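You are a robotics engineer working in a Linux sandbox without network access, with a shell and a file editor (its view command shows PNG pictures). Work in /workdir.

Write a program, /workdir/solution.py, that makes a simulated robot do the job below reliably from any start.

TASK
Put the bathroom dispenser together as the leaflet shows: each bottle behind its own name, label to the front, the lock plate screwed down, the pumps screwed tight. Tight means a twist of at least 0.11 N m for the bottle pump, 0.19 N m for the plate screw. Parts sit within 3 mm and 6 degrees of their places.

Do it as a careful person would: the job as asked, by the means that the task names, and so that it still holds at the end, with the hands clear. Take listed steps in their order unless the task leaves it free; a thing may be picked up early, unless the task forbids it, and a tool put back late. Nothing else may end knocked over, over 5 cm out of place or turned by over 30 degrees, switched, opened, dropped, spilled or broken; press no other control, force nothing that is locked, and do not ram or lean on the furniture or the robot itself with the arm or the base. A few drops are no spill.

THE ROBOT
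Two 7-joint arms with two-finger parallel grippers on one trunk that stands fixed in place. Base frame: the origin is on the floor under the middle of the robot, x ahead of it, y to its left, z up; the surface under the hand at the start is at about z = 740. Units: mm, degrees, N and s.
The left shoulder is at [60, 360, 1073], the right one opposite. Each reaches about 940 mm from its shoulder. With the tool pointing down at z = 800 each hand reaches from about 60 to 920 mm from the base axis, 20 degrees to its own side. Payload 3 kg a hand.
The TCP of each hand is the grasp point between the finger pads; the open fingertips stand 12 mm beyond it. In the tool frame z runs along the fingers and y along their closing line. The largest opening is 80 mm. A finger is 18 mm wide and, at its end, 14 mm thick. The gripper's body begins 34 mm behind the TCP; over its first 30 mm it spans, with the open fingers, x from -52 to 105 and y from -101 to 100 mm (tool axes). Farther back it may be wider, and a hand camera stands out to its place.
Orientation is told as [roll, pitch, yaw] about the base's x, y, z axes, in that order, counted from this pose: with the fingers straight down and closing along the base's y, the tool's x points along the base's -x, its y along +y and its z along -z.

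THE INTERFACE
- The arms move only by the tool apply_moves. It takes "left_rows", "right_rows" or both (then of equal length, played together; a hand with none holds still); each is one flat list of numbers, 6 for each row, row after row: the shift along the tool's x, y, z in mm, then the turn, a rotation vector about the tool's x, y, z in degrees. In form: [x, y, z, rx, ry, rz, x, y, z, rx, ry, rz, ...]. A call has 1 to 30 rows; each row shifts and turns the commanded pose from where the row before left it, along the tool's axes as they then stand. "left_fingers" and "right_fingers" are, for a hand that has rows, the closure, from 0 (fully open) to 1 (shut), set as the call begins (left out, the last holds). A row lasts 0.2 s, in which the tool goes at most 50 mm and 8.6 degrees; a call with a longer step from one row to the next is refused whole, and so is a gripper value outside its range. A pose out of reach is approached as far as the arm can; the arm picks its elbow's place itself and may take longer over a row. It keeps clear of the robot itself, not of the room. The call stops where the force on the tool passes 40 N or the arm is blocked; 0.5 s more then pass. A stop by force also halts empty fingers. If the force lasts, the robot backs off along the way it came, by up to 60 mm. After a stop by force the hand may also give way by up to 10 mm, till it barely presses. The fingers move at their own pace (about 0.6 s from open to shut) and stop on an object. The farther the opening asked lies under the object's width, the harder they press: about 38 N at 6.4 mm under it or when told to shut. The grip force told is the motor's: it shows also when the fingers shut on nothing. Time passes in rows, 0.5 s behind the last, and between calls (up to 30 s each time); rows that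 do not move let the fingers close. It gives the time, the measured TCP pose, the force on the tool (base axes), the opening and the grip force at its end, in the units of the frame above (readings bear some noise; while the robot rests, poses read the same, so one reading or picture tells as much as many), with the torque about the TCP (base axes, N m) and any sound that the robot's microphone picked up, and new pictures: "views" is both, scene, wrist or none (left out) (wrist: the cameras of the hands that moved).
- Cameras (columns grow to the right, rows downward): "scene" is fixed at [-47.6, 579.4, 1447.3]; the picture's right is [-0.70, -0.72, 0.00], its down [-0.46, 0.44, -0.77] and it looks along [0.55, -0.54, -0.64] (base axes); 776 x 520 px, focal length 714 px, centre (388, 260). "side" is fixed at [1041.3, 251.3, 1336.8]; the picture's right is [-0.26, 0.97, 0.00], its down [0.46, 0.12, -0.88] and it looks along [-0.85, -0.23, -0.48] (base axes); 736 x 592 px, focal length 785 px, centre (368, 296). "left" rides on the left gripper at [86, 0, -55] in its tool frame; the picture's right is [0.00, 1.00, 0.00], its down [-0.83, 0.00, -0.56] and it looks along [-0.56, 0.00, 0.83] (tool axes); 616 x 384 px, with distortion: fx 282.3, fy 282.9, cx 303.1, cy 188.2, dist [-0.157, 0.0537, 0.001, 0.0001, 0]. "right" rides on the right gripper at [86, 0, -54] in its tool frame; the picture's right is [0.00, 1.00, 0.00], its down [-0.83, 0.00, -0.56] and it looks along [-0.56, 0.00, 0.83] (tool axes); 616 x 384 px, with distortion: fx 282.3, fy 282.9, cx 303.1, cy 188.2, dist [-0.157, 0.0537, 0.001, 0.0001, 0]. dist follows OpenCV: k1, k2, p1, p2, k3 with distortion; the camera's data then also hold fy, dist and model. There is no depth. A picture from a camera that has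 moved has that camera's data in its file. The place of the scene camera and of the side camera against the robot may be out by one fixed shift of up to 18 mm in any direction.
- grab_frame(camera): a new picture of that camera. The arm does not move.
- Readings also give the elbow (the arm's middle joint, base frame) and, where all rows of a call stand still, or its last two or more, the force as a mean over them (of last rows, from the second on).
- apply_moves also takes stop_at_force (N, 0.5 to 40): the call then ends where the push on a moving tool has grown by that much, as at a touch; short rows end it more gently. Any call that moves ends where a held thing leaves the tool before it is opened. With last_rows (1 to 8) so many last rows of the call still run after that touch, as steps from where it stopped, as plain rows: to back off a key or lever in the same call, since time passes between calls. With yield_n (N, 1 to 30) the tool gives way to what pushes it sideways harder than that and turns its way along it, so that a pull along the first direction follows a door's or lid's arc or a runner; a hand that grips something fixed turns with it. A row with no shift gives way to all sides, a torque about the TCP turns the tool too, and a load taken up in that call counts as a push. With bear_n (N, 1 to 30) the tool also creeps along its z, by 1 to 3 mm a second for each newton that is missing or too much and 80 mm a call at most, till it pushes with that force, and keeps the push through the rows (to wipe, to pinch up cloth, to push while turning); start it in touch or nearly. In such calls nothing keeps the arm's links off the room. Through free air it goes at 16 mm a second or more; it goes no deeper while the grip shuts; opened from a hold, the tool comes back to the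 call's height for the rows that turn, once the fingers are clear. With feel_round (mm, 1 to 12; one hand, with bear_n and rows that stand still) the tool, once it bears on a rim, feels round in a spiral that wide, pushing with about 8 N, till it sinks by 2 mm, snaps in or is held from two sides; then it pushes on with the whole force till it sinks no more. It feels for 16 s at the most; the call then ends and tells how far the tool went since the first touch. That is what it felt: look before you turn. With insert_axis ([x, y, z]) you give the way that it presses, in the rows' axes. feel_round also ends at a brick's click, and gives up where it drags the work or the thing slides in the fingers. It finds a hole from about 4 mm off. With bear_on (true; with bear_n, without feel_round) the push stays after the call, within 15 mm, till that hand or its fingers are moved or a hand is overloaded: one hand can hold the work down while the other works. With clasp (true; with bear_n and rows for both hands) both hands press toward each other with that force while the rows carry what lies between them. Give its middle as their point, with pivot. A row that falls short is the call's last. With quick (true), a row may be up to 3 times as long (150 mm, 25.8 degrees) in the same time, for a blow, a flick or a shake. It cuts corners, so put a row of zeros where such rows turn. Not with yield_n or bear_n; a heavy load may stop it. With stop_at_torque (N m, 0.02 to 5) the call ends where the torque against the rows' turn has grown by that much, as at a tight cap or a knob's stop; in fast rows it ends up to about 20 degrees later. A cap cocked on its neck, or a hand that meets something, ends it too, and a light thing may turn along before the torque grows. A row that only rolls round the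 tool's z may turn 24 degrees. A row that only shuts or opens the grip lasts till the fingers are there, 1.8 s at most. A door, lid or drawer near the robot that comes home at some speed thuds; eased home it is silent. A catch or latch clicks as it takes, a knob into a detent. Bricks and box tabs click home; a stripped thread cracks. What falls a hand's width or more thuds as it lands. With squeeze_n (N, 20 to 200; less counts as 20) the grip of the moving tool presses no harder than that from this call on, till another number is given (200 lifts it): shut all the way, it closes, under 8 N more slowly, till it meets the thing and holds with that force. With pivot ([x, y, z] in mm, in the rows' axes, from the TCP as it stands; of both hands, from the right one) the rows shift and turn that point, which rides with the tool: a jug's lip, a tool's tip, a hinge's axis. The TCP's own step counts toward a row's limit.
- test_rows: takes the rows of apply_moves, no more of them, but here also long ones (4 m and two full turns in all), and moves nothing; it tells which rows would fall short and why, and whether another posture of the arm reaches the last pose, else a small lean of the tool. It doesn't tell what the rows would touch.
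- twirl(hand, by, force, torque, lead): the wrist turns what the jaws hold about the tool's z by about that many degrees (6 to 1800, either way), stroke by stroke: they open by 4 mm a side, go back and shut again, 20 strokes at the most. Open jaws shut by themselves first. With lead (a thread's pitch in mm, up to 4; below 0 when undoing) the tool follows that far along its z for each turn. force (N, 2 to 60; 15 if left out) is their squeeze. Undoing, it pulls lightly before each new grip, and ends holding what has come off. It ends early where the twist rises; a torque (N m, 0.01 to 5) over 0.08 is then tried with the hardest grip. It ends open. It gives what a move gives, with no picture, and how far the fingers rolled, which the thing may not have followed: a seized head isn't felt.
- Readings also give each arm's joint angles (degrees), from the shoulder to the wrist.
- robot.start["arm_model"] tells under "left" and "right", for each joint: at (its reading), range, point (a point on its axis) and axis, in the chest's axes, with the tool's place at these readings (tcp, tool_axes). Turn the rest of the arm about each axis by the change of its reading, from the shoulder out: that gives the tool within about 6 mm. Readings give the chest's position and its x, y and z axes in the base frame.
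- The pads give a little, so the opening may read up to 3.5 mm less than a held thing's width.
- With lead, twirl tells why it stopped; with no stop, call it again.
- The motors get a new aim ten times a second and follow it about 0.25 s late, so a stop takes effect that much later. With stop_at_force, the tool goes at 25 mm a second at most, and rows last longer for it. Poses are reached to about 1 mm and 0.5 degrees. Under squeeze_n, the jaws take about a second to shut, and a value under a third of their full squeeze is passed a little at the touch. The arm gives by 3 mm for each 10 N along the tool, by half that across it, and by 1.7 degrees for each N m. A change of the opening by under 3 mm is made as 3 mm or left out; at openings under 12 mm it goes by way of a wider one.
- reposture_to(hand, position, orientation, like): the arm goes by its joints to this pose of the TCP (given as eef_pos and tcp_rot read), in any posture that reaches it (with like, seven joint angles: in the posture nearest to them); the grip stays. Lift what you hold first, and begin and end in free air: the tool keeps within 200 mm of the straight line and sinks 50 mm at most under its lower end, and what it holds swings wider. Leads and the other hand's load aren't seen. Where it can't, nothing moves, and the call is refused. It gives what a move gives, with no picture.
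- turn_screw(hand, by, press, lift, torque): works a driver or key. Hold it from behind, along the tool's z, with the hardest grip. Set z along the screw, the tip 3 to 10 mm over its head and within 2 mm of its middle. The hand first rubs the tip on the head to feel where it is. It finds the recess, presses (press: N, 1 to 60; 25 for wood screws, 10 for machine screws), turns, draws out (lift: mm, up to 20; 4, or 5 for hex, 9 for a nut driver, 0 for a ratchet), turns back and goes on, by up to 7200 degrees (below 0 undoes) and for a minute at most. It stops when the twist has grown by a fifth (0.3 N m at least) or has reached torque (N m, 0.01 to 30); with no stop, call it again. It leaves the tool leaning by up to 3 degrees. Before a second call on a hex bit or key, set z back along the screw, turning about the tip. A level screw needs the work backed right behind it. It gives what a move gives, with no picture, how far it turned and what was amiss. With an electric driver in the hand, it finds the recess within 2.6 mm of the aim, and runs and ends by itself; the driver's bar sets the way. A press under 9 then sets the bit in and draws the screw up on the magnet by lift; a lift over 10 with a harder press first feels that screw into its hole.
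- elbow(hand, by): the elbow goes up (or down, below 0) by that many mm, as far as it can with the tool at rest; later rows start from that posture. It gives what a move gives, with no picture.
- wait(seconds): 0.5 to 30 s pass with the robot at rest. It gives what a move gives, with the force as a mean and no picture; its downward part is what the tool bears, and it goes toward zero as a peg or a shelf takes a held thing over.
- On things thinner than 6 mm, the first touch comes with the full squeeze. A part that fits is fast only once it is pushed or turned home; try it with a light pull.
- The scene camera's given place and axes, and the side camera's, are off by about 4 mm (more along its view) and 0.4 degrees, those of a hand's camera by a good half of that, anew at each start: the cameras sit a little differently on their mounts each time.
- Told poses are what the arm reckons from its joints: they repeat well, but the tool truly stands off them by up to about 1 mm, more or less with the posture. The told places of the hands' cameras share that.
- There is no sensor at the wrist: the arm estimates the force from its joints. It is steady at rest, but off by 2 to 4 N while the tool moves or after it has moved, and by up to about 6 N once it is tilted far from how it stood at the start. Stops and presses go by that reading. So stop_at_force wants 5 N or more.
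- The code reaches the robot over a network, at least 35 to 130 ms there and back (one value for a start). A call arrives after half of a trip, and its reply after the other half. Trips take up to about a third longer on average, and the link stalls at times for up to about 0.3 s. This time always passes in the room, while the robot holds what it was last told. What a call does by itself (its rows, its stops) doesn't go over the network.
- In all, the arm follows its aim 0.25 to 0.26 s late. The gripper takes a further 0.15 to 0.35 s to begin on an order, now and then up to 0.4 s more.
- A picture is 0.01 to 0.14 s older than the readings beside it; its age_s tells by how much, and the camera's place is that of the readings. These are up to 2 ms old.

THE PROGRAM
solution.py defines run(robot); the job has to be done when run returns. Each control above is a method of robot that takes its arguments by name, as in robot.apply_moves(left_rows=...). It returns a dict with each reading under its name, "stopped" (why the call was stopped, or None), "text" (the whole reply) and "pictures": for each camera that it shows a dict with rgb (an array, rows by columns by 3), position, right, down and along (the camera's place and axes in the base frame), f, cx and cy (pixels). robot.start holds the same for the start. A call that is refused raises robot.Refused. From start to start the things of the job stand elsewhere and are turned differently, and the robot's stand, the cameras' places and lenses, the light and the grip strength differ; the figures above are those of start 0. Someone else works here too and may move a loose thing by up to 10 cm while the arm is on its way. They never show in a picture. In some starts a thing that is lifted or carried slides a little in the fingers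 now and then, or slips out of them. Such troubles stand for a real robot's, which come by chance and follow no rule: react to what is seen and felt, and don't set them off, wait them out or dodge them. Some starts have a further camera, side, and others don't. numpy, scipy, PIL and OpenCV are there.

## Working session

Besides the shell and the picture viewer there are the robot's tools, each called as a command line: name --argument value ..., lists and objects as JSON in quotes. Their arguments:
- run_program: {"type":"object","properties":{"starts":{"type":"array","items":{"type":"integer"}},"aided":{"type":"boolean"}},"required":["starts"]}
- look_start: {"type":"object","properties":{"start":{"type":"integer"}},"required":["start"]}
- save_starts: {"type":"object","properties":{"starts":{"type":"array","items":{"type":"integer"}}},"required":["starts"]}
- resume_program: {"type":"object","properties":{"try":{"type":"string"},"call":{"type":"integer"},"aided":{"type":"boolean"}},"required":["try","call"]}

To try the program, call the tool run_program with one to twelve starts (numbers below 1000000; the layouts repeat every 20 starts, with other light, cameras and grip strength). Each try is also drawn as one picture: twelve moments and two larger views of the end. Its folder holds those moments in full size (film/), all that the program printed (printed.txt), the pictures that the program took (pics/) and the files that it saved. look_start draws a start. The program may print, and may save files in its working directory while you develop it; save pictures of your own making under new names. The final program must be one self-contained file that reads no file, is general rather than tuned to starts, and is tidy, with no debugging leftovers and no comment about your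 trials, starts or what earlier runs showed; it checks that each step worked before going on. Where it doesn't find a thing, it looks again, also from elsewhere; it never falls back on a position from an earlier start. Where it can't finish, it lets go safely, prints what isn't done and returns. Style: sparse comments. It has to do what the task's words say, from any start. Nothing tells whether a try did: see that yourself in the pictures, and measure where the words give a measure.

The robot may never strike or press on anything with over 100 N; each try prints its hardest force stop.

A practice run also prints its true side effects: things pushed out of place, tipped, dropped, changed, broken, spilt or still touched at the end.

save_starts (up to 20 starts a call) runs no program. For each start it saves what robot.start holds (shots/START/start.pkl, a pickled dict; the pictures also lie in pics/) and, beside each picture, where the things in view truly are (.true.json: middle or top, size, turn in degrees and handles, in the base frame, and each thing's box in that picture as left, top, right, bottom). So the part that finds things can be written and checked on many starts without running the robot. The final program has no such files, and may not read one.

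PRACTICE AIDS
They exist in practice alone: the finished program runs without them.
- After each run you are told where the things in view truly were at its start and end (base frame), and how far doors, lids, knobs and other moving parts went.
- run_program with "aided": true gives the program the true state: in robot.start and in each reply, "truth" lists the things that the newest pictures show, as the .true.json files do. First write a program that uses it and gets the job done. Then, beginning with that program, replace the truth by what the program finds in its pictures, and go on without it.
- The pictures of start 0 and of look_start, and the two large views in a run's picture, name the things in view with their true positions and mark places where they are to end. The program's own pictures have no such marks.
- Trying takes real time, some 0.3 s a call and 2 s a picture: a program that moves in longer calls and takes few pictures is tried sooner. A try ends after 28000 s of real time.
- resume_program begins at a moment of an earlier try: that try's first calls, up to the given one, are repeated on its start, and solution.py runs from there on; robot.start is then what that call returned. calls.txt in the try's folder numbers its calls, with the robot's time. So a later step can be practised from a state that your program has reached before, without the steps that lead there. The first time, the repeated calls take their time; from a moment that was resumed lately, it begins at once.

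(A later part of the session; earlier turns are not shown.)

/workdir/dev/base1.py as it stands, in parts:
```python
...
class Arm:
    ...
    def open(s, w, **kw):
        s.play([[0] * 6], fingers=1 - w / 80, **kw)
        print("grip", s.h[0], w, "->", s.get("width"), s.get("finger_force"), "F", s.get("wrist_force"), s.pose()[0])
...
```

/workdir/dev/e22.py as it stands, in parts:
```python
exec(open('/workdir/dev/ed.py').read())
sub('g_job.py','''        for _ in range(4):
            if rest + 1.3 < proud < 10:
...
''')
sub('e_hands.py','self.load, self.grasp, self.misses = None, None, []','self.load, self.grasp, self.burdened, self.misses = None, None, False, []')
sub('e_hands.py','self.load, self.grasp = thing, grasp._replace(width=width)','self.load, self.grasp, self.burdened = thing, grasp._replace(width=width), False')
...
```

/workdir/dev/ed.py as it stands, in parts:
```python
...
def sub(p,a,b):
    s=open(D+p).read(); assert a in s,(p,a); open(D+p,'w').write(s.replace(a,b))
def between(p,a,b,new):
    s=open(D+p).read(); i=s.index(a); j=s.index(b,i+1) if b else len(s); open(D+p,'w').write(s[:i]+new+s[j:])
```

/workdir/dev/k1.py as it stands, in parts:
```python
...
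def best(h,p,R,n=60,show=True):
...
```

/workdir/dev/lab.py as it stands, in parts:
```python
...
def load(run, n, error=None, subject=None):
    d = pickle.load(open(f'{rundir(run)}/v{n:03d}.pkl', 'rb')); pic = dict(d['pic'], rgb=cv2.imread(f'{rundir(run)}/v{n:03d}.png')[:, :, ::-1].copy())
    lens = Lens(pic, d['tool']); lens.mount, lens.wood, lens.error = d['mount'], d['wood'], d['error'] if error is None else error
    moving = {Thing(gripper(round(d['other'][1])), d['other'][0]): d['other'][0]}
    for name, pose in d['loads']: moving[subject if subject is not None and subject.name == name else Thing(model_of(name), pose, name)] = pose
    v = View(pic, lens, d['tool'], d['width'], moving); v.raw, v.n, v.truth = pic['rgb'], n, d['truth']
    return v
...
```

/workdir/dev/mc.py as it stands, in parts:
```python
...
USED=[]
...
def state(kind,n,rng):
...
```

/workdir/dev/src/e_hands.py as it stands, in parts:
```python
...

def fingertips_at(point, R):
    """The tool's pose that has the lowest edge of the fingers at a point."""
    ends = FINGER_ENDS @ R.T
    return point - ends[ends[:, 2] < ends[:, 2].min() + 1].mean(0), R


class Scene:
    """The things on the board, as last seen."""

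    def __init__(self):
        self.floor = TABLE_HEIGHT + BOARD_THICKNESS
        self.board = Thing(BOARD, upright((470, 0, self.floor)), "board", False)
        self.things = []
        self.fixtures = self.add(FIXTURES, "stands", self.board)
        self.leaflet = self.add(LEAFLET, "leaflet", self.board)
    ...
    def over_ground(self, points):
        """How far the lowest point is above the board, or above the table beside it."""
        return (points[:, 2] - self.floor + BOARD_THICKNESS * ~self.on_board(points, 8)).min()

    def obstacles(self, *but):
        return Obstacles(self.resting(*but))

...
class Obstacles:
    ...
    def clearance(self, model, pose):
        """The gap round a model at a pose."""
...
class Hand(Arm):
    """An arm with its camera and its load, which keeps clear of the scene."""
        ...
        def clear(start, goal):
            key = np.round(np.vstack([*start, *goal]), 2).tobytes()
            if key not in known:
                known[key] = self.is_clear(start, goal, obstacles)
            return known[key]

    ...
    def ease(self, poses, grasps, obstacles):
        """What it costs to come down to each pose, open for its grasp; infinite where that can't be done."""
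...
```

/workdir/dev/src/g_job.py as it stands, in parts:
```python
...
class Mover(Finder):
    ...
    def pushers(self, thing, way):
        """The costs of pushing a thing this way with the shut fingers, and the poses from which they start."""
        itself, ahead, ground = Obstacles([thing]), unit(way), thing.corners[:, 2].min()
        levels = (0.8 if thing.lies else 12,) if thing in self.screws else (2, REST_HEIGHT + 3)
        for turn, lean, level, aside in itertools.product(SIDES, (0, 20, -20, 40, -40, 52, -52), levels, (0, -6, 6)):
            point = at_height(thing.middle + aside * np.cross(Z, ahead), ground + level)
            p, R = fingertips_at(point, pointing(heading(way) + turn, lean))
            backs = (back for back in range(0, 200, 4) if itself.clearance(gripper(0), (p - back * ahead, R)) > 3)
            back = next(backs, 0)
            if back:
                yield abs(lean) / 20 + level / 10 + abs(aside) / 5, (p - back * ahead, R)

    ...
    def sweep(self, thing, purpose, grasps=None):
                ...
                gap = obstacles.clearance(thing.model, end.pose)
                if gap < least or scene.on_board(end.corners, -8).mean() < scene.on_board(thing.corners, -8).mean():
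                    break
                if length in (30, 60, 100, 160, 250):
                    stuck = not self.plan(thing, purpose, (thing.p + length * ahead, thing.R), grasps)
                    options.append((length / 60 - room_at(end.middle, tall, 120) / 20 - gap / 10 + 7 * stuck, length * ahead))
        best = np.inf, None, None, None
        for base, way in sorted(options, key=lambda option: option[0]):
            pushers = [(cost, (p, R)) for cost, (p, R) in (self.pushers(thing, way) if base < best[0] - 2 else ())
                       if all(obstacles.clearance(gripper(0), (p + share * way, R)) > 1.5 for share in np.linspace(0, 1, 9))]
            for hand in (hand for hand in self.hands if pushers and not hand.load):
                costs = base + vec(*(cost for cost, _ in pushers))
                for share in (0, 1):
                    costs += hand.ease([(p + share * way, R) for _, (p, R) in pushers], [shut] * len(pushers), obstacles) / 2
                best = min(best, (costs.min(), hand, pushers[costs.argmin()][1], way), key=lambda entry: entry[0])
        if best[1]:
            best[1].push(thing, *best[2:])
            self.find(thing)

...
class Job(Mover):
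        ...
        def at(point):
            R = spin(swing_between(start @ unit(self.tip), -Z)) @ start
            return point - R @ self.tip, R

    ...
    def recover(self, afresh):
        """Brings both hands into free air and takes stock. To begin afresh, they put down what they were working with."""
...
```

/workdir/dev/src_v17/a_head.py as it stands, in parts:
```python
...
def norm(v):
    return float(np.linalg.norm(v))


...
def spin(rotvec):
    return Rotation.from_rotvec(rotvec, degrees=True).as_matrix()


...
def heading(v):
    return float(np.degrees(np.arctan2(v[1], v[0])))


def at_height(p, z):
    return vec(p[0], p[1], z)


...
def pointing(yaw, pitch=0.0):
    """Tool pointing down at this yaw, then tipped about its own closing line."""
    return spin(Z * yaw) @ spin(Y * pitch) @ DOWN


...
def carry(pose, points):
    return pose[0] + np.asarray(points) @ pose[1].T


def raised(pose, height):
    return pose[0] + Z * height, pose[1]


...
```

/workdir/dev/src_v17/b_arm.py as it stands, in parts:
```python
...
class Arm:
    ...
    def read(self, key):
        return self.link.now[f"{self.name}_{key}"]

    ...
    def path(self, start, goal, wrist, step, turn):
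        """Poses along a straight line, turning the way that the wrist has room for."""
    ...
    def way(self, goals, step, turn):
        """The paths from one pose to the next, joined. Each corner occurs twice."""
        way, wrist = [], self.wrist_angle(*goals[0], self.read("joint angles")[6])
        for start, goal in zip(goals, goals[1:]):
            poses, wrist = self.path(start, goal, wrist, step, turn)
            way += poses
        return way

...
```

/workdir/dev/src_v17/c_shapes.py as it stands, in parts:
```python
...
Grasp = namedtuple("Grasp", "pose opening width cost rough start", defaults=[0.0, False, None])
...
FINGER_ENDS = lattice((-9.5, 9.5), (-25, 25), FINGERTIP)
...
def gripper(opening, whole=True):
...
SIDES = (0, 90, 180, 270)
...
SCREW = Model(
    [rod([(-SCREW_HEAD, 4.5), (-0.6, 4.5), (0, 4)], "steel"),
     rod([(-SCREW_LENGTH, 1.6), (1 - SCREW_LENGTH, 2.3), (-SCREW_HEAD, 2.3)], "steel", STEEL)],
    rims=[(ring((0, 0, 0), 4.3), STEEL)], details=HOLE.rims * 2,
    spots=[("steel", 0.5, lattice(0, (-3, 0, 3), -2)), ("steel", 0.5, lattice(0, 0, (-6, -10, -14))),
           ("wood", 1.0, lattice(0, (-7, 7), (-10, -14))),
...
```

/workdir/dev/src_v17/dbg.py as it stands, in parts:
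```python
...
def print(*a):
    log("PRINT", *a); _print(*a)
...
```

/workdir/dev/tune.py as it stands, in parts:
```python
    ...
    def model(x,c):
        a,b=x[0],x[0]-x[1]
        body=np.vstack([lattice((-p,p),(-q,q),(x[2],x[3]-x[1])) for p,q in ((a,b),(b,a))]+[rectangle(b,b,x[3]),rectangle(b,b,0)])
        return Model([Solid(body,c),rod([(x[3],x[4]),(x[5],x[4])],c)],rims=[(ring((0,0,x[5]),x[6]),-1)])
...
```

View /workdir/viz/drv.png

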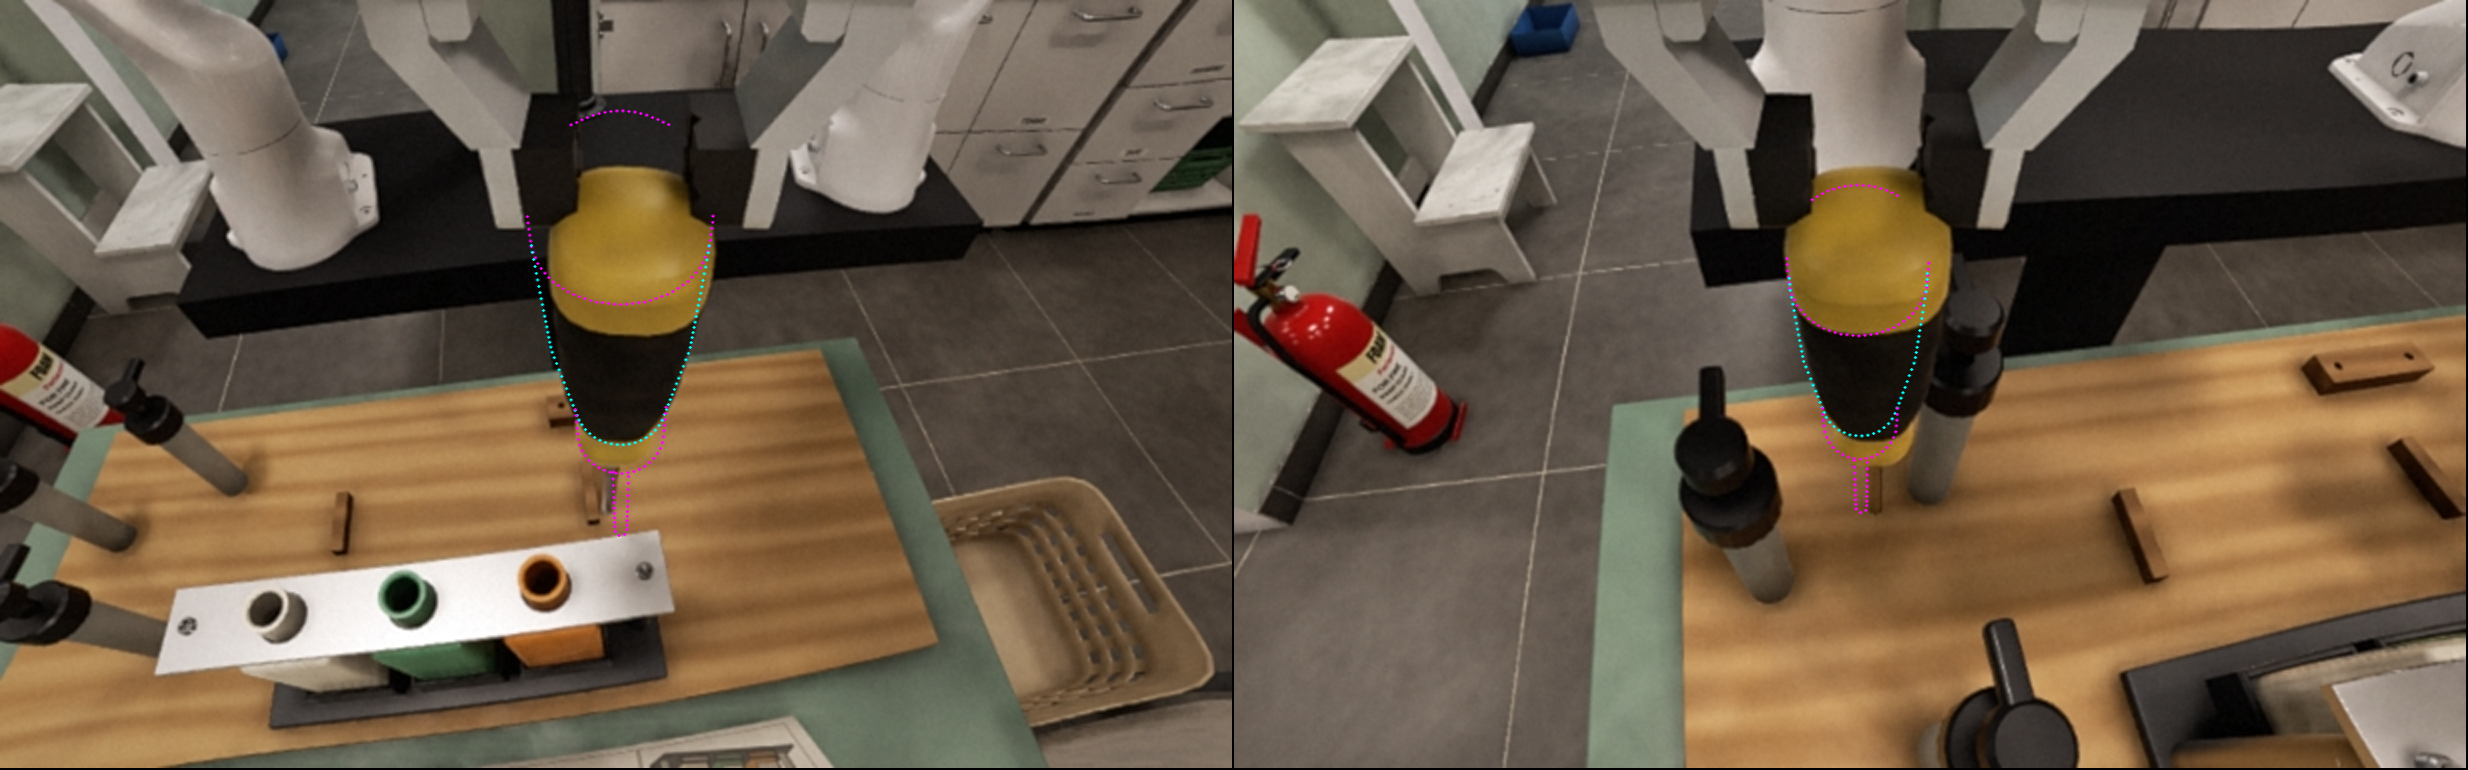

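```bash
cd /workdir/dev; grep -n "^def gripper" -B22 -A16 src/c_shapes.py; sed -n 240,318p src/c_shapes.py | grep -v "^$" | cut -c1-170; cat mc.py | head -70; cd ../runs/077_start148; awk '$2>395 && $2<520' calls.txt | awk '{printf "%s ", $0; if (NR%6==0) print ""}'; python3 - <<'EOF'
import glob,json,os
fs=sorted(glob.glob('pics/*.json'),key=lambda f:int(os.path.basename(f).split('_')[0]))
for f in fs:
    n=int(os.path.basename(f).split('_')[0])
    if 280<n<400:
        j=json.load(open(f)); print(os.path.basename(f),[round(v) for v in j['position']],[round(v,2) for v in j['along']])
EOF
```

```text
197-
198-def border(half_x, half_y, z, n=(5, 12)):
199-    return np.vstack([lattice(np.linspace(-half_x, half_x, n[0]), (-half_y, half_y), z),
200-                      lattice((-half_x, half_x), np.linspace(-half_y, half_y, n[1]), z)])
201-
202-
203-def from_above(points, yaws, opening, width):
204-    """Grasps in the order of their points and yaws, the earlier ones preferred."""
205-    return [Grasp((vec(*p), pointing(yaw)), opening, width, i + 0.3 * (j // 2))
206-            for i, p in enumerate(points) for j, yaw in enumerate(yaws)]
207-
208-
209-FINGERTIP = 12.0
210-FINGER_ENDS = lattice((-9.5, 9.5), (-25, 25), FINGERTIP)
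211-PALM = Solid(np.vstack([lattice((-19, 19), (-102, 102), (-110, -39)), lattice((-18, 18), (-97, 97), -34),
212-                        ring((0, 0, -97), 32, 8)]))
213-HAND_BODY = [block((-53, -19), (-16, 16), (-81, -45)), block((75, 108), (-13, 13), (-83, -47)),
214-             Solid(np.vstack([lattice(20, (-8, 8), (-102, -86)), lattice(80, (-8, 8), (-78, -62))])),
215-             rod([(-300, 62), (-150, 62), (-108, 46)]), block((-31, 31), (-95, 95), (-155, -104))]
216-
217-
218-@lru_cache(None)
219:def gripper(opening, whole=True):
220-    solids, inner = [], opening / 2
221-    for side in (1, -1):
222-        solids.append(block((-9.5, 9.5), (side * inner, side * (inner + 14.5)), (-8, FINGERTIP)))
223-        solids.append(Solid(np.vstack([lattice((-10, 10), (side * inner, side * (inner + 15)), -4),
224-                                       lattice((-11, 11), (side * (inner + 6), side * (inner + 29)), -34)])))
225-    return Model(solids + [PALM] + HAND_BODY * whole, spacing=10.0)
226-
227-
228-STEEL, SHINY = 2, 3
229-LEVEL = np.eye(3)
230-TABLE_HEIGHT, BOARD_THICKNESS = 740.0, 10.0
231-BOARD_HALF = vec(140, 340)
232-STANDS = ((-70, -205), (-30, -295), (60, -225))
233-STAND_HEIGHT = 110.0
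234-SCREW_HOLES = ((-100, 85), (-100, 145))
235-BLOCK_HEIGHT = 16.0
POST_HEIGHT = 122.0
PLATE_THICKNESS = 5.0
BOTTLE_HEIGHT = 134.0
LENGTHWISE = [upright((0, y, 0)) for y in range(-98, 99, 14) if y]
FIXTURES = Model(
    [rod([(0, 12), (STAND_HEIGHT, 12)], "grey", at=at) for at in STANDS]
    + [block((-112, -88), (73, 157), (0, BLOCK_HEIGHT), "wood")]
    + [block((-45, 5), (y - 5, y + 5), (0, REST_HEIGHT), "wood", outlined=False) for y in (-90, 90)], spacing=4.0)
BOARD = Model(
    FIXTURES.solids + [block((-140, 140), (-340, 340), (-BOARD_THICKNESS, 0), "board")],
    spots=[("wood", 1.0, border(132, 332, 0)), ("wood", -1.0, border(152, 352, 0))],
    stances=[Stance(LEVEL, 0, range(-32, 33, 4))])
LEAFLET = Model(
    [Solid(np.vstack([lattice((152, 360), (-222, 222), -10), lattice((280, 290), (-222, 222), 260)]))],
    spots=[("plain", weight, vec(*[(161 + 0.47 * z, side * y, z) for side in (1, -1) for y in ys for z in (0, 15, 30)]))
           for weight, ys in ((1.0, range(165, 210, 10)), (-1.0, range(215, 260, 10)))], spacing=14.0)
HOLDER = Model(
    [block((-42, 42), (-136.3, 136.3), (4, 10.5), "dark", -1)]
    + [block((-30, 30), (y - 30, y + 30), (10.5, POCKET_RIM), "dark", -1, outlined=False) for y in POCKETS]
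    + [rod([(10.5, 8), (POST_HEIGHT, 8)], "grey", at=(0, y), outlined=False) for y in POSTS],
    rims=[(ring((0, y, POST_HEIGHT), 8.2), 1) for y in POSTS],
    spots=[("dark", 1.0, border(36, 130, 11)), ("dark", -1.0, border(50, 144, 4))],
    stances=[Stance(LEVEL, 0, range(-90, 90, 3))], doubles=LENGTHWISE)
POST_TOP = Model([rod([(-2, 8), (0, 8)], outlined=False)], rims=[(ring((0, 0, 0), 8.2), 1), (ring((0, 0, 0), 2.7, 12), -1)])
NAME_TAG = lattice(-30, np.arange(-22, 23, 2), (16, 19, 22, 25))
# Gripped near an end, the plate can be dragged but not lifted.
PLATE_GRIPS = [Grasp((vec(0, y, z), spin(X * lean) @ pointing(yaw)), 56, 44, abs(y) / 50 + abs(lean) / 20, True)
               for y in range(-126, 127, 9) for z, lean in ((8, 0), (12.7, 0), (8, 35), (8, -35)) for yaw in (90, -90)]
PLATE = Model(
    [block((-22, 22), (-134, 134), (0, PLATE_THICKNESS), "light", outlined=False)],
    rims=[(rectangle(22, 134, PLATE_THICKNESS), SHINY)]
    + [(ring((0, y, PLATE_THICKNESS), 13), -1) for y in POCKETS]
    + [(ring((0, y, PLATE_THICKNESS), 2.75, 12), -1) for y in POSTS],
    spots=[("light", 0.9, border(18, 130, 6)), ("grey", 0.1, border(18, 130, 6)), ("light", -0.6, border(28, 140, 6)),
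           ("light", -0.4, np.vstack([ring((0, y, 6), 7, 4) for y in POCKETS]))],
    stances=[Stance(LEVEL, height, range(-90, 90, 3)) for height in (REST_HEIGHT, 0)],
    grasps=from_above([(0, 0, 10), (0, 0, 12.7)], (90, -90), 60, 44),
    makeshifts=[grasp for grasp in PLATE_GRIPS if abs(grasp.pose[0][1]) < 85]
    + [Grasp((vec(-19 * np.sign(roll), y, 2.5), spin(Y * -roll) @ pointing(yaw)), 24, 5, 2 + abs(y) / 50, True)
       for y in (35, -35, 75, -75) for roll in (90, -90) for yaw in (90, -90)],
    in_hand=(FIRM, SLID), rolls=(0, 25, -25, 55, -55, 90), doubles=LENGTHWISE)
HOLE = Model([rod([(-1, 5), (0, 5)], outlined=False)], rims=[(ring((0, 0, 0), 2.9, 16), -1)])
SIDES = (0, 90, 180, 270)
def bottle_model(colour):
    walls = [lattice((-a, a), (-b, b), (2.5, 107)) for a, b in ((24.8, 23), (23, 24.8))]
    body = np.vstack(walls + [rectangle(23, 23, z) for z in (0, 109)])
    return Model(
        [Solid(body, colour), rod([(109, 12.3), (BOTTLE_HEIGHT, 12.3)], colour)],
        rims=[(ring((0, 0, BOTTLE_HEIGHT), 8.9), -1)],
        spots=[(colour, 0.6, border(20, 20, 102, (3, 3))), (colour, 0.4, border(20, 20, 24, (3, 3))),
               (colour, -0.4, border(32, 32, 102, (4, 4))), (colour, -0.4, border(32, 32, 24, (4, 4)))],
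        stances=[Stance(LEVEL, 0, range(0, 90, 6)), Stance(spin(Y * 90), 25, range(0, 360, 6))],
        grasps=from_above([(0, 0, 104)], (90, -90, 0, 180), 66, 50)
        + [Grasp((Z * z, pointing(yaw, lean)), 66, 50, 1 + abs(lean) / 15)
           for yaw in SIDES for z, lean in ((104, 15), (104, -15), (101, 30), (101, -30))]
        + [Grasp((Z * 124, pointing(yaw, lean)), 44, 24.6, 1 + abs(lean) / 15, True)
           for yaw in range(0, 360, 45) for lean in (0, 20, -20)],
        rolls=(0, 30, -30), doubles=[(Z * 109, spin(X * 180))],
        sides=[Side(95, 66, 50, (45, 35, 55), 10), Side(60, 66, 50, (0, 25, -25), 14), Side(25, 66, 50, (0, -25), 14)])
BOTTLES = {name: bottle_model(colour)
           for name, colour in (("shampoo", "orange"), ("shower gel", "green"), ("lotion", "light"))}
MOUTH = Model([rod([(-2, 12.3), (0, 12.3)], outlined=False)], rims=[(ring((0, 0, 0), 8.9), -1)])
LABEL = lattice(-25, np.arange(-17, 18), np.arange(43, 86)).reshape(35, 43, 3)
# A pump's origin is where its collar is gripped, and its nozzle points along -x.
PUMP_STANDING, PUMP_LOOSE = 3.0, 9.5
PUMP_TUBE = 108.0
PUMP_PITCH, PUMP_TURNS = 3.0, 2
# mc.py KIND N SEED [-v]: random resting poses of a dropped thing; can the step still be done (kinematic mock)?
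import sys; ARGS=sys.argv[1:]; __name__='mc'
exec(open('/workdir/dev/mock.py').read())
import builtins, contextlib, io
USED=[]
for name in ('shift','sweep','move_to','gather'):
    def w(f,name=name):
        def g(self,t,*a):
            p=t.p; r=f(self,t,*a); USED.append(name[:2]+('' if norm(p-t.p)>1 else '-')); return r
        return g
    setattr(Mover,name,w(getattr(Mover,name)))
def state(kind,n,rng):
    m,job=setup(n,rng); job.survey(); H=job.holder
    order=sorted(job.bottles,key=job.pocket.get); order=[order[0],order[2],order[1]]
    k=rng.integers(3) if kind=='bottle' else (3 if '-f' in ARGS else 2+rng.integers(2)*('-s' not in ARGS)) if kind=='plate' else 3
    for b in order[:k]: b.pose=H.seat(0,job.pocket[b],POCKET_FLOOR).pose; b.pass_to(H); job.done.add(b)
    if kind=='bottle':
        if k==2: job.lay_plate_aside()
        return m,job,order[k],partial(job.seat_bottle,order[k])
    if kind=='plate': return m,job,job.plate,job.lay_plate_aside if k==2 else job.lay_plate
    job.plate.pose=H.seat(0,0,POST_HEIGHT).pose; job.plate.pass_to(H); job.done.add(job.plate)
    for s,y in list(zip(job.screws,POSTS[::-1]))[:1 if kind=='screw' else 2]:
        s.carrier=None; s.pose=job.plate.seat(0,y,9).pose; s.pass_to(job.plate); job.screw_in[y]=s; job.proud[s]=0
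    if kind=='screw': job.screws[1].carrier=None; return m,job,job.screws[1],partial(job.start_screw,POSTS[0])
    if kind=='driver': job.driver_home=Thing(DRIVER,job.driver.pose); return m,job,job.driver,partial(job.take_driver,job.screws[0])
    job.done.update(job.screws)
    for p,b in zip(job.pumps[:2],order[:2]): p.carrier=None; p.pose=b.seat(0,0,137).pose; p.pass_to(b); job.pump_on[b]=p
    job.pumps[2].carrier=None; return m,job,job.pumps[2],partial(job.set_pump,order[2])
def case(kind,seed):
    rng=np.random.default_rng(seed); n=int(rng.integers(20)); m,job,t,step=state(kind,n,rng)
    obs=job.scene.obstacles(t); stances=[s for s in t.model.stances if (s[0][2,2]<0.7 or kind=='plate') and abs(s[1]+(t.model.corners@s[0][2]).min())<3]
    while 1:
        tilt,h,_=stances[rng.integers(len(stances))]
        R=spin(Z*rng.uniform(0,360))@tilt
        c=job.board.at(rng.normal(-15,65),rng.normal({'pump':-120,'bottle':80,'screw':60}.get(kind,0),130),0)
        if '-n' in ARGS: c=job.holder.at(-42-abs(rng.normal(0,22)),rng.uniform(-160,160),0)
        if '-u' in ARGS: R,h=spin(X*180),0
        if '-f' in ARGS:
            c=job.board.at(rng.normal(-5,25),rng.normal(20,50),0); tl=rng.choice([0,0,13,-13])
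            R=spin(Z*rng.normal(0,12))@spin(Y*tl); h=22*abs(np.sin(np.radians(tl)))+12*(rng.random()<0.6)
        if '-s' in ARGS:
            c=job.board.at(rng.normal(-10,45),rng.normal(-200,60),0); tl=rng.choice([0,0,13,-13])
            R=spin(Z*rng.normal(0,25))@spin(Y*tl); h=22*abs(np.sin(np.radians(tl)))
        t.pose=(at_height(c-R@t.model.middle,750+h),R)
        if job.scene.on_board(t.middle[None],-8).all() and job.scene.on_board(t.corners,20+50*('-s' in ARGS)).all() and obs.clearance(t.model,raised(t.pose,1))>0: break
    where='L%-2d %s yaw %.0f'%(n,(t.middle-job.board.p)[:2].round(),heading(t.R[:,2] if t.lies else t.R[:,0]))
    USED.clear(); why=''; t0=time.time(); m.seen.clear()
    for i in range(6):
        try: step(); why=''; break
        except Trouble as e:
            why=str(e); job.recover(False)
    bad='; '.join('%s %.0f'%(k[1],v[0]) for k,v in m.seen.items() if 'load hits stands' not in k[1] and not (k[0]=='lay_plate' and 'bottle' in k[1] and 'load' in k[1] and v[0]>-3) and 'near' not in k[1] and v[0]<-1)
    return why,'%d %s %s %.0fs %s %s'%(seed,where,' '.join(USED),time.time()-t0,why,bad),bool(bad)
if len(ARGS)>2:
    kind,N,seed=ARGS[0],int(ARGS[1]),int(ARGS[2]); fails=0; sw=0
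    for s in range(seed,seed+N):
        why,line,bad=case(kind,s); line=line.replace("hand hits screw","hs"); fails+=bool(why); sw+='sw ' in line
        if why or bad or '-v' in ARGS: print(line,flush=True)
    print(kind,'fails',fails,'of',N,'sweeps',sw)
213 397.0 s apply_moves 214 398.3 s apply_moves 215 402.2 s apply_moves 216 403.6 s apply_moves 217 404.4 s apply_moves 218 406.0 s apply_moves 
219 406.8 s apply_moves 220 407.7 s apply_moves 221 409.7 s apply_moves 222 411.4 s apply_moves 223 412.4 s apply_moves 224 418.2 s apply_moves 
225 419.0 s apply_moves 226 420.1 s apply_moves 227 421.0 s apply_moves 228 421.9 s apply_moves 229 422.7 s apply_moves 230 423.5 s apply_moves 
231 424.4 s apply_moves 232 425.2 s apply_moves 233 426.1 s apply_moves 234 430.1 s apply_moves 235 431.1 s apply_moves 236 431.9 s apply_moves 
237 432.8 s apply_moves 238 433.6 s apply_moves 239 435.6 s apply_moves 240 436.8 s apply_moves 241 438.0 s apply_moves 242 438.8 s apply_moves 
243 441.2 s apply_moves 244 442.0 s apply_moves 245 444.9 s apply_moves 246 446.5 s apply_moves 247 451.3 s apply_moves 248 452.7 s apply_moves 
249 453.5 s apply_moves 250 454.9 s apply_moves 251 455.8 s apply_moves 252 456.6 s apply_moves 253 458.2 s apply_moves 254 459.5 s apply_moves 
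255 460.6 s apply_moves 256 466.3 s apply_moves 257 467.5 s apply_moves 258 468.3 s apply_moves 259 469.6 s apply_moves 260 470.4 s apply_moves 
261 471.6 s apply_moves 262 472.4 s apply_moves 263 473.6 s apply_moves 264 474.9 s apply_moves 265 475.9 s apply_moves 266 479.5 s reposture_to 
267 481.1 s apply_moves 268 482.0 s apply_moves 269 485.3 s apply_moves 270 486.1 s apply_moves 271 489.9 s apply_moves 272 490.8 s apply_moves 
273 495.4 s apply_moves 274 496.2 s apply_moves 275 500.0 s apply_moves 276 500.9 s apply_moves 277 508.1 s apply_moves 278 508.9 s apply_moves 
279 512.8 s apply_moves 280 516.0 s apply_moves 281 516.8 s apply_moves 283_right.json [542, -69, 1073] [0.24, 0.14, -0.96]
285_right.json [350, 18, 1011] [0.24, 0.14, -0.96]
288_right.json [462, 36, 985] [-0.56, -0.01, -0.83]
291_right.json [462, 35, 849] [-0.56, 0.0, -0.83]
311_right.json [404, -54, 966] [0.74, 0.01, -0.67]
313_right.json [572, -193, 1044] [-0.14, 0.24, -0.96]
315_right.json [402, -78, 984] [0.64, -0.37, -0.67]
317_right.json [554, -372, 1022] [0.0, 0.75, -0.67]
320_right.json [584, -300, 985] [-0.28, 0.49, -0.82]
323_left.json [362, 119, 1009] [0.14, -0.24, -0.96]
327_right.json [463, 95, 984] [-0.56, -0.0, -0.83]
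329_right.json [463, 96, 849] [-0.56, -0.0, -0.83]
336_right.json [648, -170, 973] [-0.56, -0.0, -0.83]
338_right.json [648, -171, 964] [-0.56, -0.0, -0.83]
347_right.json [648, -171, 962] [-0.56, 0.0, -0.83]
350_right.json [649, -171, 962] [-0.56, -0.0, -0.83]
358_right.json [642, -203, 971] [-0.52, 0.21, -0.83]
365_right.json [642, -202, 966] [-0.52, 0.21, -0.83]
```

```bash
cd /workdir/dev; rm -rf src_v18; cp -r src src_v18; cat > e23.py <<'EOF'
exec(open('/workdir/dev/ed.py').read())
between('e_hands.py','def fingertips_at(','class Scene:','''def fingertips_at(point, R, opening=21):
    """The tool's pose that has the lowest edge of the fingers at a point."""
    ends = (FINGER_ENDS + np.sign(FINGER_ENDS) * Y * (opening - 21) / 2) @ R.T
    return point - ends[ends[:, 2] < ends[:, 2].min() + 1].mean(0), R


''')
between('g_job.py','        for turn, lean, level, aside in itertools.product(SIDES, (0, 20','            backs = (back','''        leans = [(lean, 0) for lean in (0, 20, -20, 40, -40, 52, -52)]
        leans += itertools.product((0, 7, -7, 14, -14), (13, -13, 21, -21) * (thing in self.screws))
        for turn, (lean, cant), level, aside in itertools.product(SIDES, leans, levels, (0, -6, 6)):
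            point = at_height(thing.middle + aside * np.cross(Z, ahead), ground + level)
            p, R = fingertips_at(point, pointing(heading(way) + turn, lean) @ spin(X * cant), 0)
''')
sub('g_job.py','yield abs(lean) / 20 + level / 10','yield abs(lean) / 20 + abs(cant) / 7 + level / 10')
sub('g_job.py','''            pushers = [(cost, (p, R)) for cost, (p, R) in (self.pushers(thing, way) if base < best[0] - 2 else ())
                       if all(obstacles.clearance(gripper(0), (p + share * way, R)) > 1.5 for share in np.linspace(0, 1, 9))]
''','''            path = [*np.outer(np.linspace(0, 1, 9), way), *(share * way + Z * z for share in (0, 1) for z in (40, 80, 120))]
            pushers = [(cost, (p, R)) for cost, (p, R) in (self.pushers(thing, way) if base < best[0] - 2 else ())
                       if all(obstacles.clearance(gripper(0), (p + by, R)) > 1.5 for by in path)]
''')
EOF
python e23.py; cat > t_corner.py <<'EOF'
import sys; A=sys.argv[1:]; sys.argv=sys.argv[:1]
exec(open('/workdir/dev/mc.py').read())
_push=Hand.push
def _p(self,t,start,way):
    USED.append('push%s z%s'%(way[:2].round(),start[1][:,2].round(2))); return _push(self,t,start,way)
Hand.push=_p
for spec in A:
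    n,x,y,yaw=map(int,spec.split(',')); rng=np.random.default_rng(n)
    m,job,t,step=state('screw',n,rng); tilt,h,_=SCREW.stances[1]; R=spin(Z*yaw)@tilt
    t.pose=(at_height(job.board.at(x,y,0)-R@t.model.middle,750+h),R)
    USED.clear(); t0=time.time(); m.seen.clear(); why=''
    for i in range(5):
        p=t.p
        try: step(); why=''; break
        except Trouble as e:
            why=str(e); job.recover(False)
            if norm(p-t.p)<1: break
    bad='; '.join('%s %.0f'%(k[1],v[0]) for k,v in m.seen.items() if 'load hits stands' not in k[1] and 'near' not in k[1] and v[0]<-1)
    print(spec,'FAIL' if why else 'ok',(t.middle-job.board.p)[:2].round(),' '.join(USED),'%.0fs'%(time.time()-t0),why,bad,flush=True)
EOF
(timeout 150 python t_corner.py 8,54,-157,80 8,40,-145,0 8,30,-170,40 > /tmp/c1.txt 2>&1 &); timeout 150 python t_corner.py 8,70,-150,0 8,85,-170,90 8,60,-185,0 > /tmp/c2.txt 2>&1; cat /tmp/c1.txt /tmp/c2.txt
```

```text
8,54,-157,80 FAIL [  54. -157.] sw- 44s no hand can get at the screw 
8,40,-145,0 FAIL [  40. -145.] sw- 44s no hand can get at the screw 
8,70,-150,0 FAIL [  70. -150.] sw- 30s no hand can get at the screw 
8,85,-170,90 FAIL [  85. -170.] sw- 44s no hand can get at the screw 
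8,60,-185,0 FAIL [  60. -185.] sw- 49s no hand can get at the screw 
```

```bash
cd /workdir/dev; cat > t_c2.py <<'EOF'
import sys; A=sys.argv[1:]; sys.argv=sys.argv[:1]
exec(open('/workdir/dev/mc.py').read())
rng=np.random.default_rng(8); m,job,t,step=state('screw',8,rng)
for spec in A:
  x,y,drop=map(int,spec.split(','))
  obs=job.scene.obstacles(t,*[p for i,p in enumerate(job.pumps) if drop>>i&1]); pt=job.board.at(x,y,1); res=[]
  for yaw in range(0,360,10):
    for lean in range(-70,71,7):
        for cant in (0,11,-11,22,-22):
            tool=fingertips_at(pt,pointing(yaw,lean)@spin(X*cant),0)
            if job.scene.over_ground(carry(tool,gripper(0).corners))>0:
                g=obs.clearance(gripper(0),tool)
                if g>-3: res.append((round(g,1),yaw,lean,cant,tool))
  res.sort(key=lambda r:-r[0]); print(spec,len(res))
  for g,yaw,lean,cant,tool in res[:8]:
    print('   ',g,yaw,lean,cant,tool[1][:,2].round(2),'up',[round(obs.clearance(gripper(0),raised(tool,z))) for z in (40,80,120)],'ease',[h.ease([tool],[Grasp(None,0,0)],obs)[0].round(1) for h in job.hands])
EOF
(timeout 100 python t_c2.py 54,-157,0 70,-157,0 30,-157,0 > /tmp/c1.txt 2>&1 &); timeout 100 python t_c2.py 54,-157,4 70,-157,4 54,-157,1 > /tmp/c2.txt 2>&1; sleep 1; cat /tmp/c1.txt /tmp/c2.txt
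```

```text
54,-157,4 432
    2.5 70 -14 22 [ 0.43  0.08 -0.9 ] up [-8, 10, 5] ease [np.float64(inf), np.float64(inf)]
    1.7 80 -14 22 [ 0.41  0.16 -0.9 ] up [-2, 12, 6] ease [np.float64(inf), np.float64(inf)]
    1.6 70 -7 22 [ 0.39 -0.02 -0.92] up [-7, 7, 6] ease [np.float64(inf), np.float64(inf)]
    1.6 80 -7 22 [ 0.39  0.05 -0.92] up [-2, 8, 5] ease [np.float64(inf), np.float64(inf)]
    -0.0 50 -28 -11 [ 0.15  0.48 -0.87] up [-17, 9, 7] ease [np.float64(inf), np.float64(inf)]
    -0.0 50 -14 -22 [-0.14  0.41 -0.9 ] up [-9, 12, 5] ease [np.float64(inf), np.float64(inf)]
    -0.0 130 42 22 [ 0.69 -0.23 -0.69] up [-21, 0, 2] ease [np.float64(inf), np.float64(inf)]
    -0.0 160 -21 22 [-0.18  0.47 -0.87] up [-26, -5, 3] ease [np.float64(inf), np.float64(inf)]
70,-157,4 546
    -0.0 0 35 -22 [-0.53  0.37 -0.76] up [-17, -4, 2] ease [np.float64(inf), np.float64(inf)]
    -0.0 100 35 -22 [-0.28 -0.59 -0.76] up [-1, -1, 1] ease [np.float64(inf), np.float64(inf)]
    -0.0 110 -14 11 [ 0.1   0.29 -0.95] up [-4, 2, 2] ease [np.float64(inf), np.float64(inf)]
    -0.0 130 -21 11 [-0.08  0.39 -0.92] up [0, -1, 2] ease [np.float64(inf), np.float64(inf)]
    -0.0 140 -14 -22 [-0.41 -0.14 -0.9 ] up [-1, -2, 10] ease [np.float64(inf), np.float64(inf)]
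    -0.0 160 28 22 [ 0.54  0.2  -0.82] up [-15, -3, 2] ease [np.float64(inf), np.float64(inf)]
    -0.0 170 14 -22 [ 0.16 -0.41 -0.9 ] up [-1, -1, -11] ease [np.float64(inf), np.float64(inf)]
    -0.0 220 7 11 [-0.03  0.22 -0.97] up [-15, -6, -1] ease [np.float64(inf), np.float64(inf)]
54,-157,1 420
    1.6 70 -7 22 [ 0.39 -0.02 -0.92] up [-7, -1, 6] ease [np.float64(inf), np.float64(inf)]
    1.6 80 -7 22 [ 0.39  0.05 -0.92] up [-2, -2, 5] ease [np.float64(inf), np.float64(inf)]
    0.9 270 7 -22 [ 0.37  0.11 -0.92] up [0, 6, 5] ease [np.float64(inf), np.float64(inf)]
    -0.0 50 -28 -11 [ 0.15  0.48 -0.87] up [-23, -10, 7] ease [np.float64(inf), np.float64(inf)]
    -0.0 50 -14 -22 [-0.14  0.41 -0.9 ] up [-6, 3, 5] ease [np.float64(inf), np.float64(inf)]
    -0.0 130 42 22 [ 0.69 -0.23 -0.69] up [-21, 0, 2] ease [np.float64(inf), np.float64(inf)]
    -0.0 160 -21 22 [-0.18  0.47 -0.87] up [-27, -24, -2] ease [np.float64(inf), np.float64(inf)]
    -0.0 230 14 22 [-0.14  0.41 -0.9 ] up [-6, 0, 5] ease [np.float64(inf), np.float64(inf)]
```

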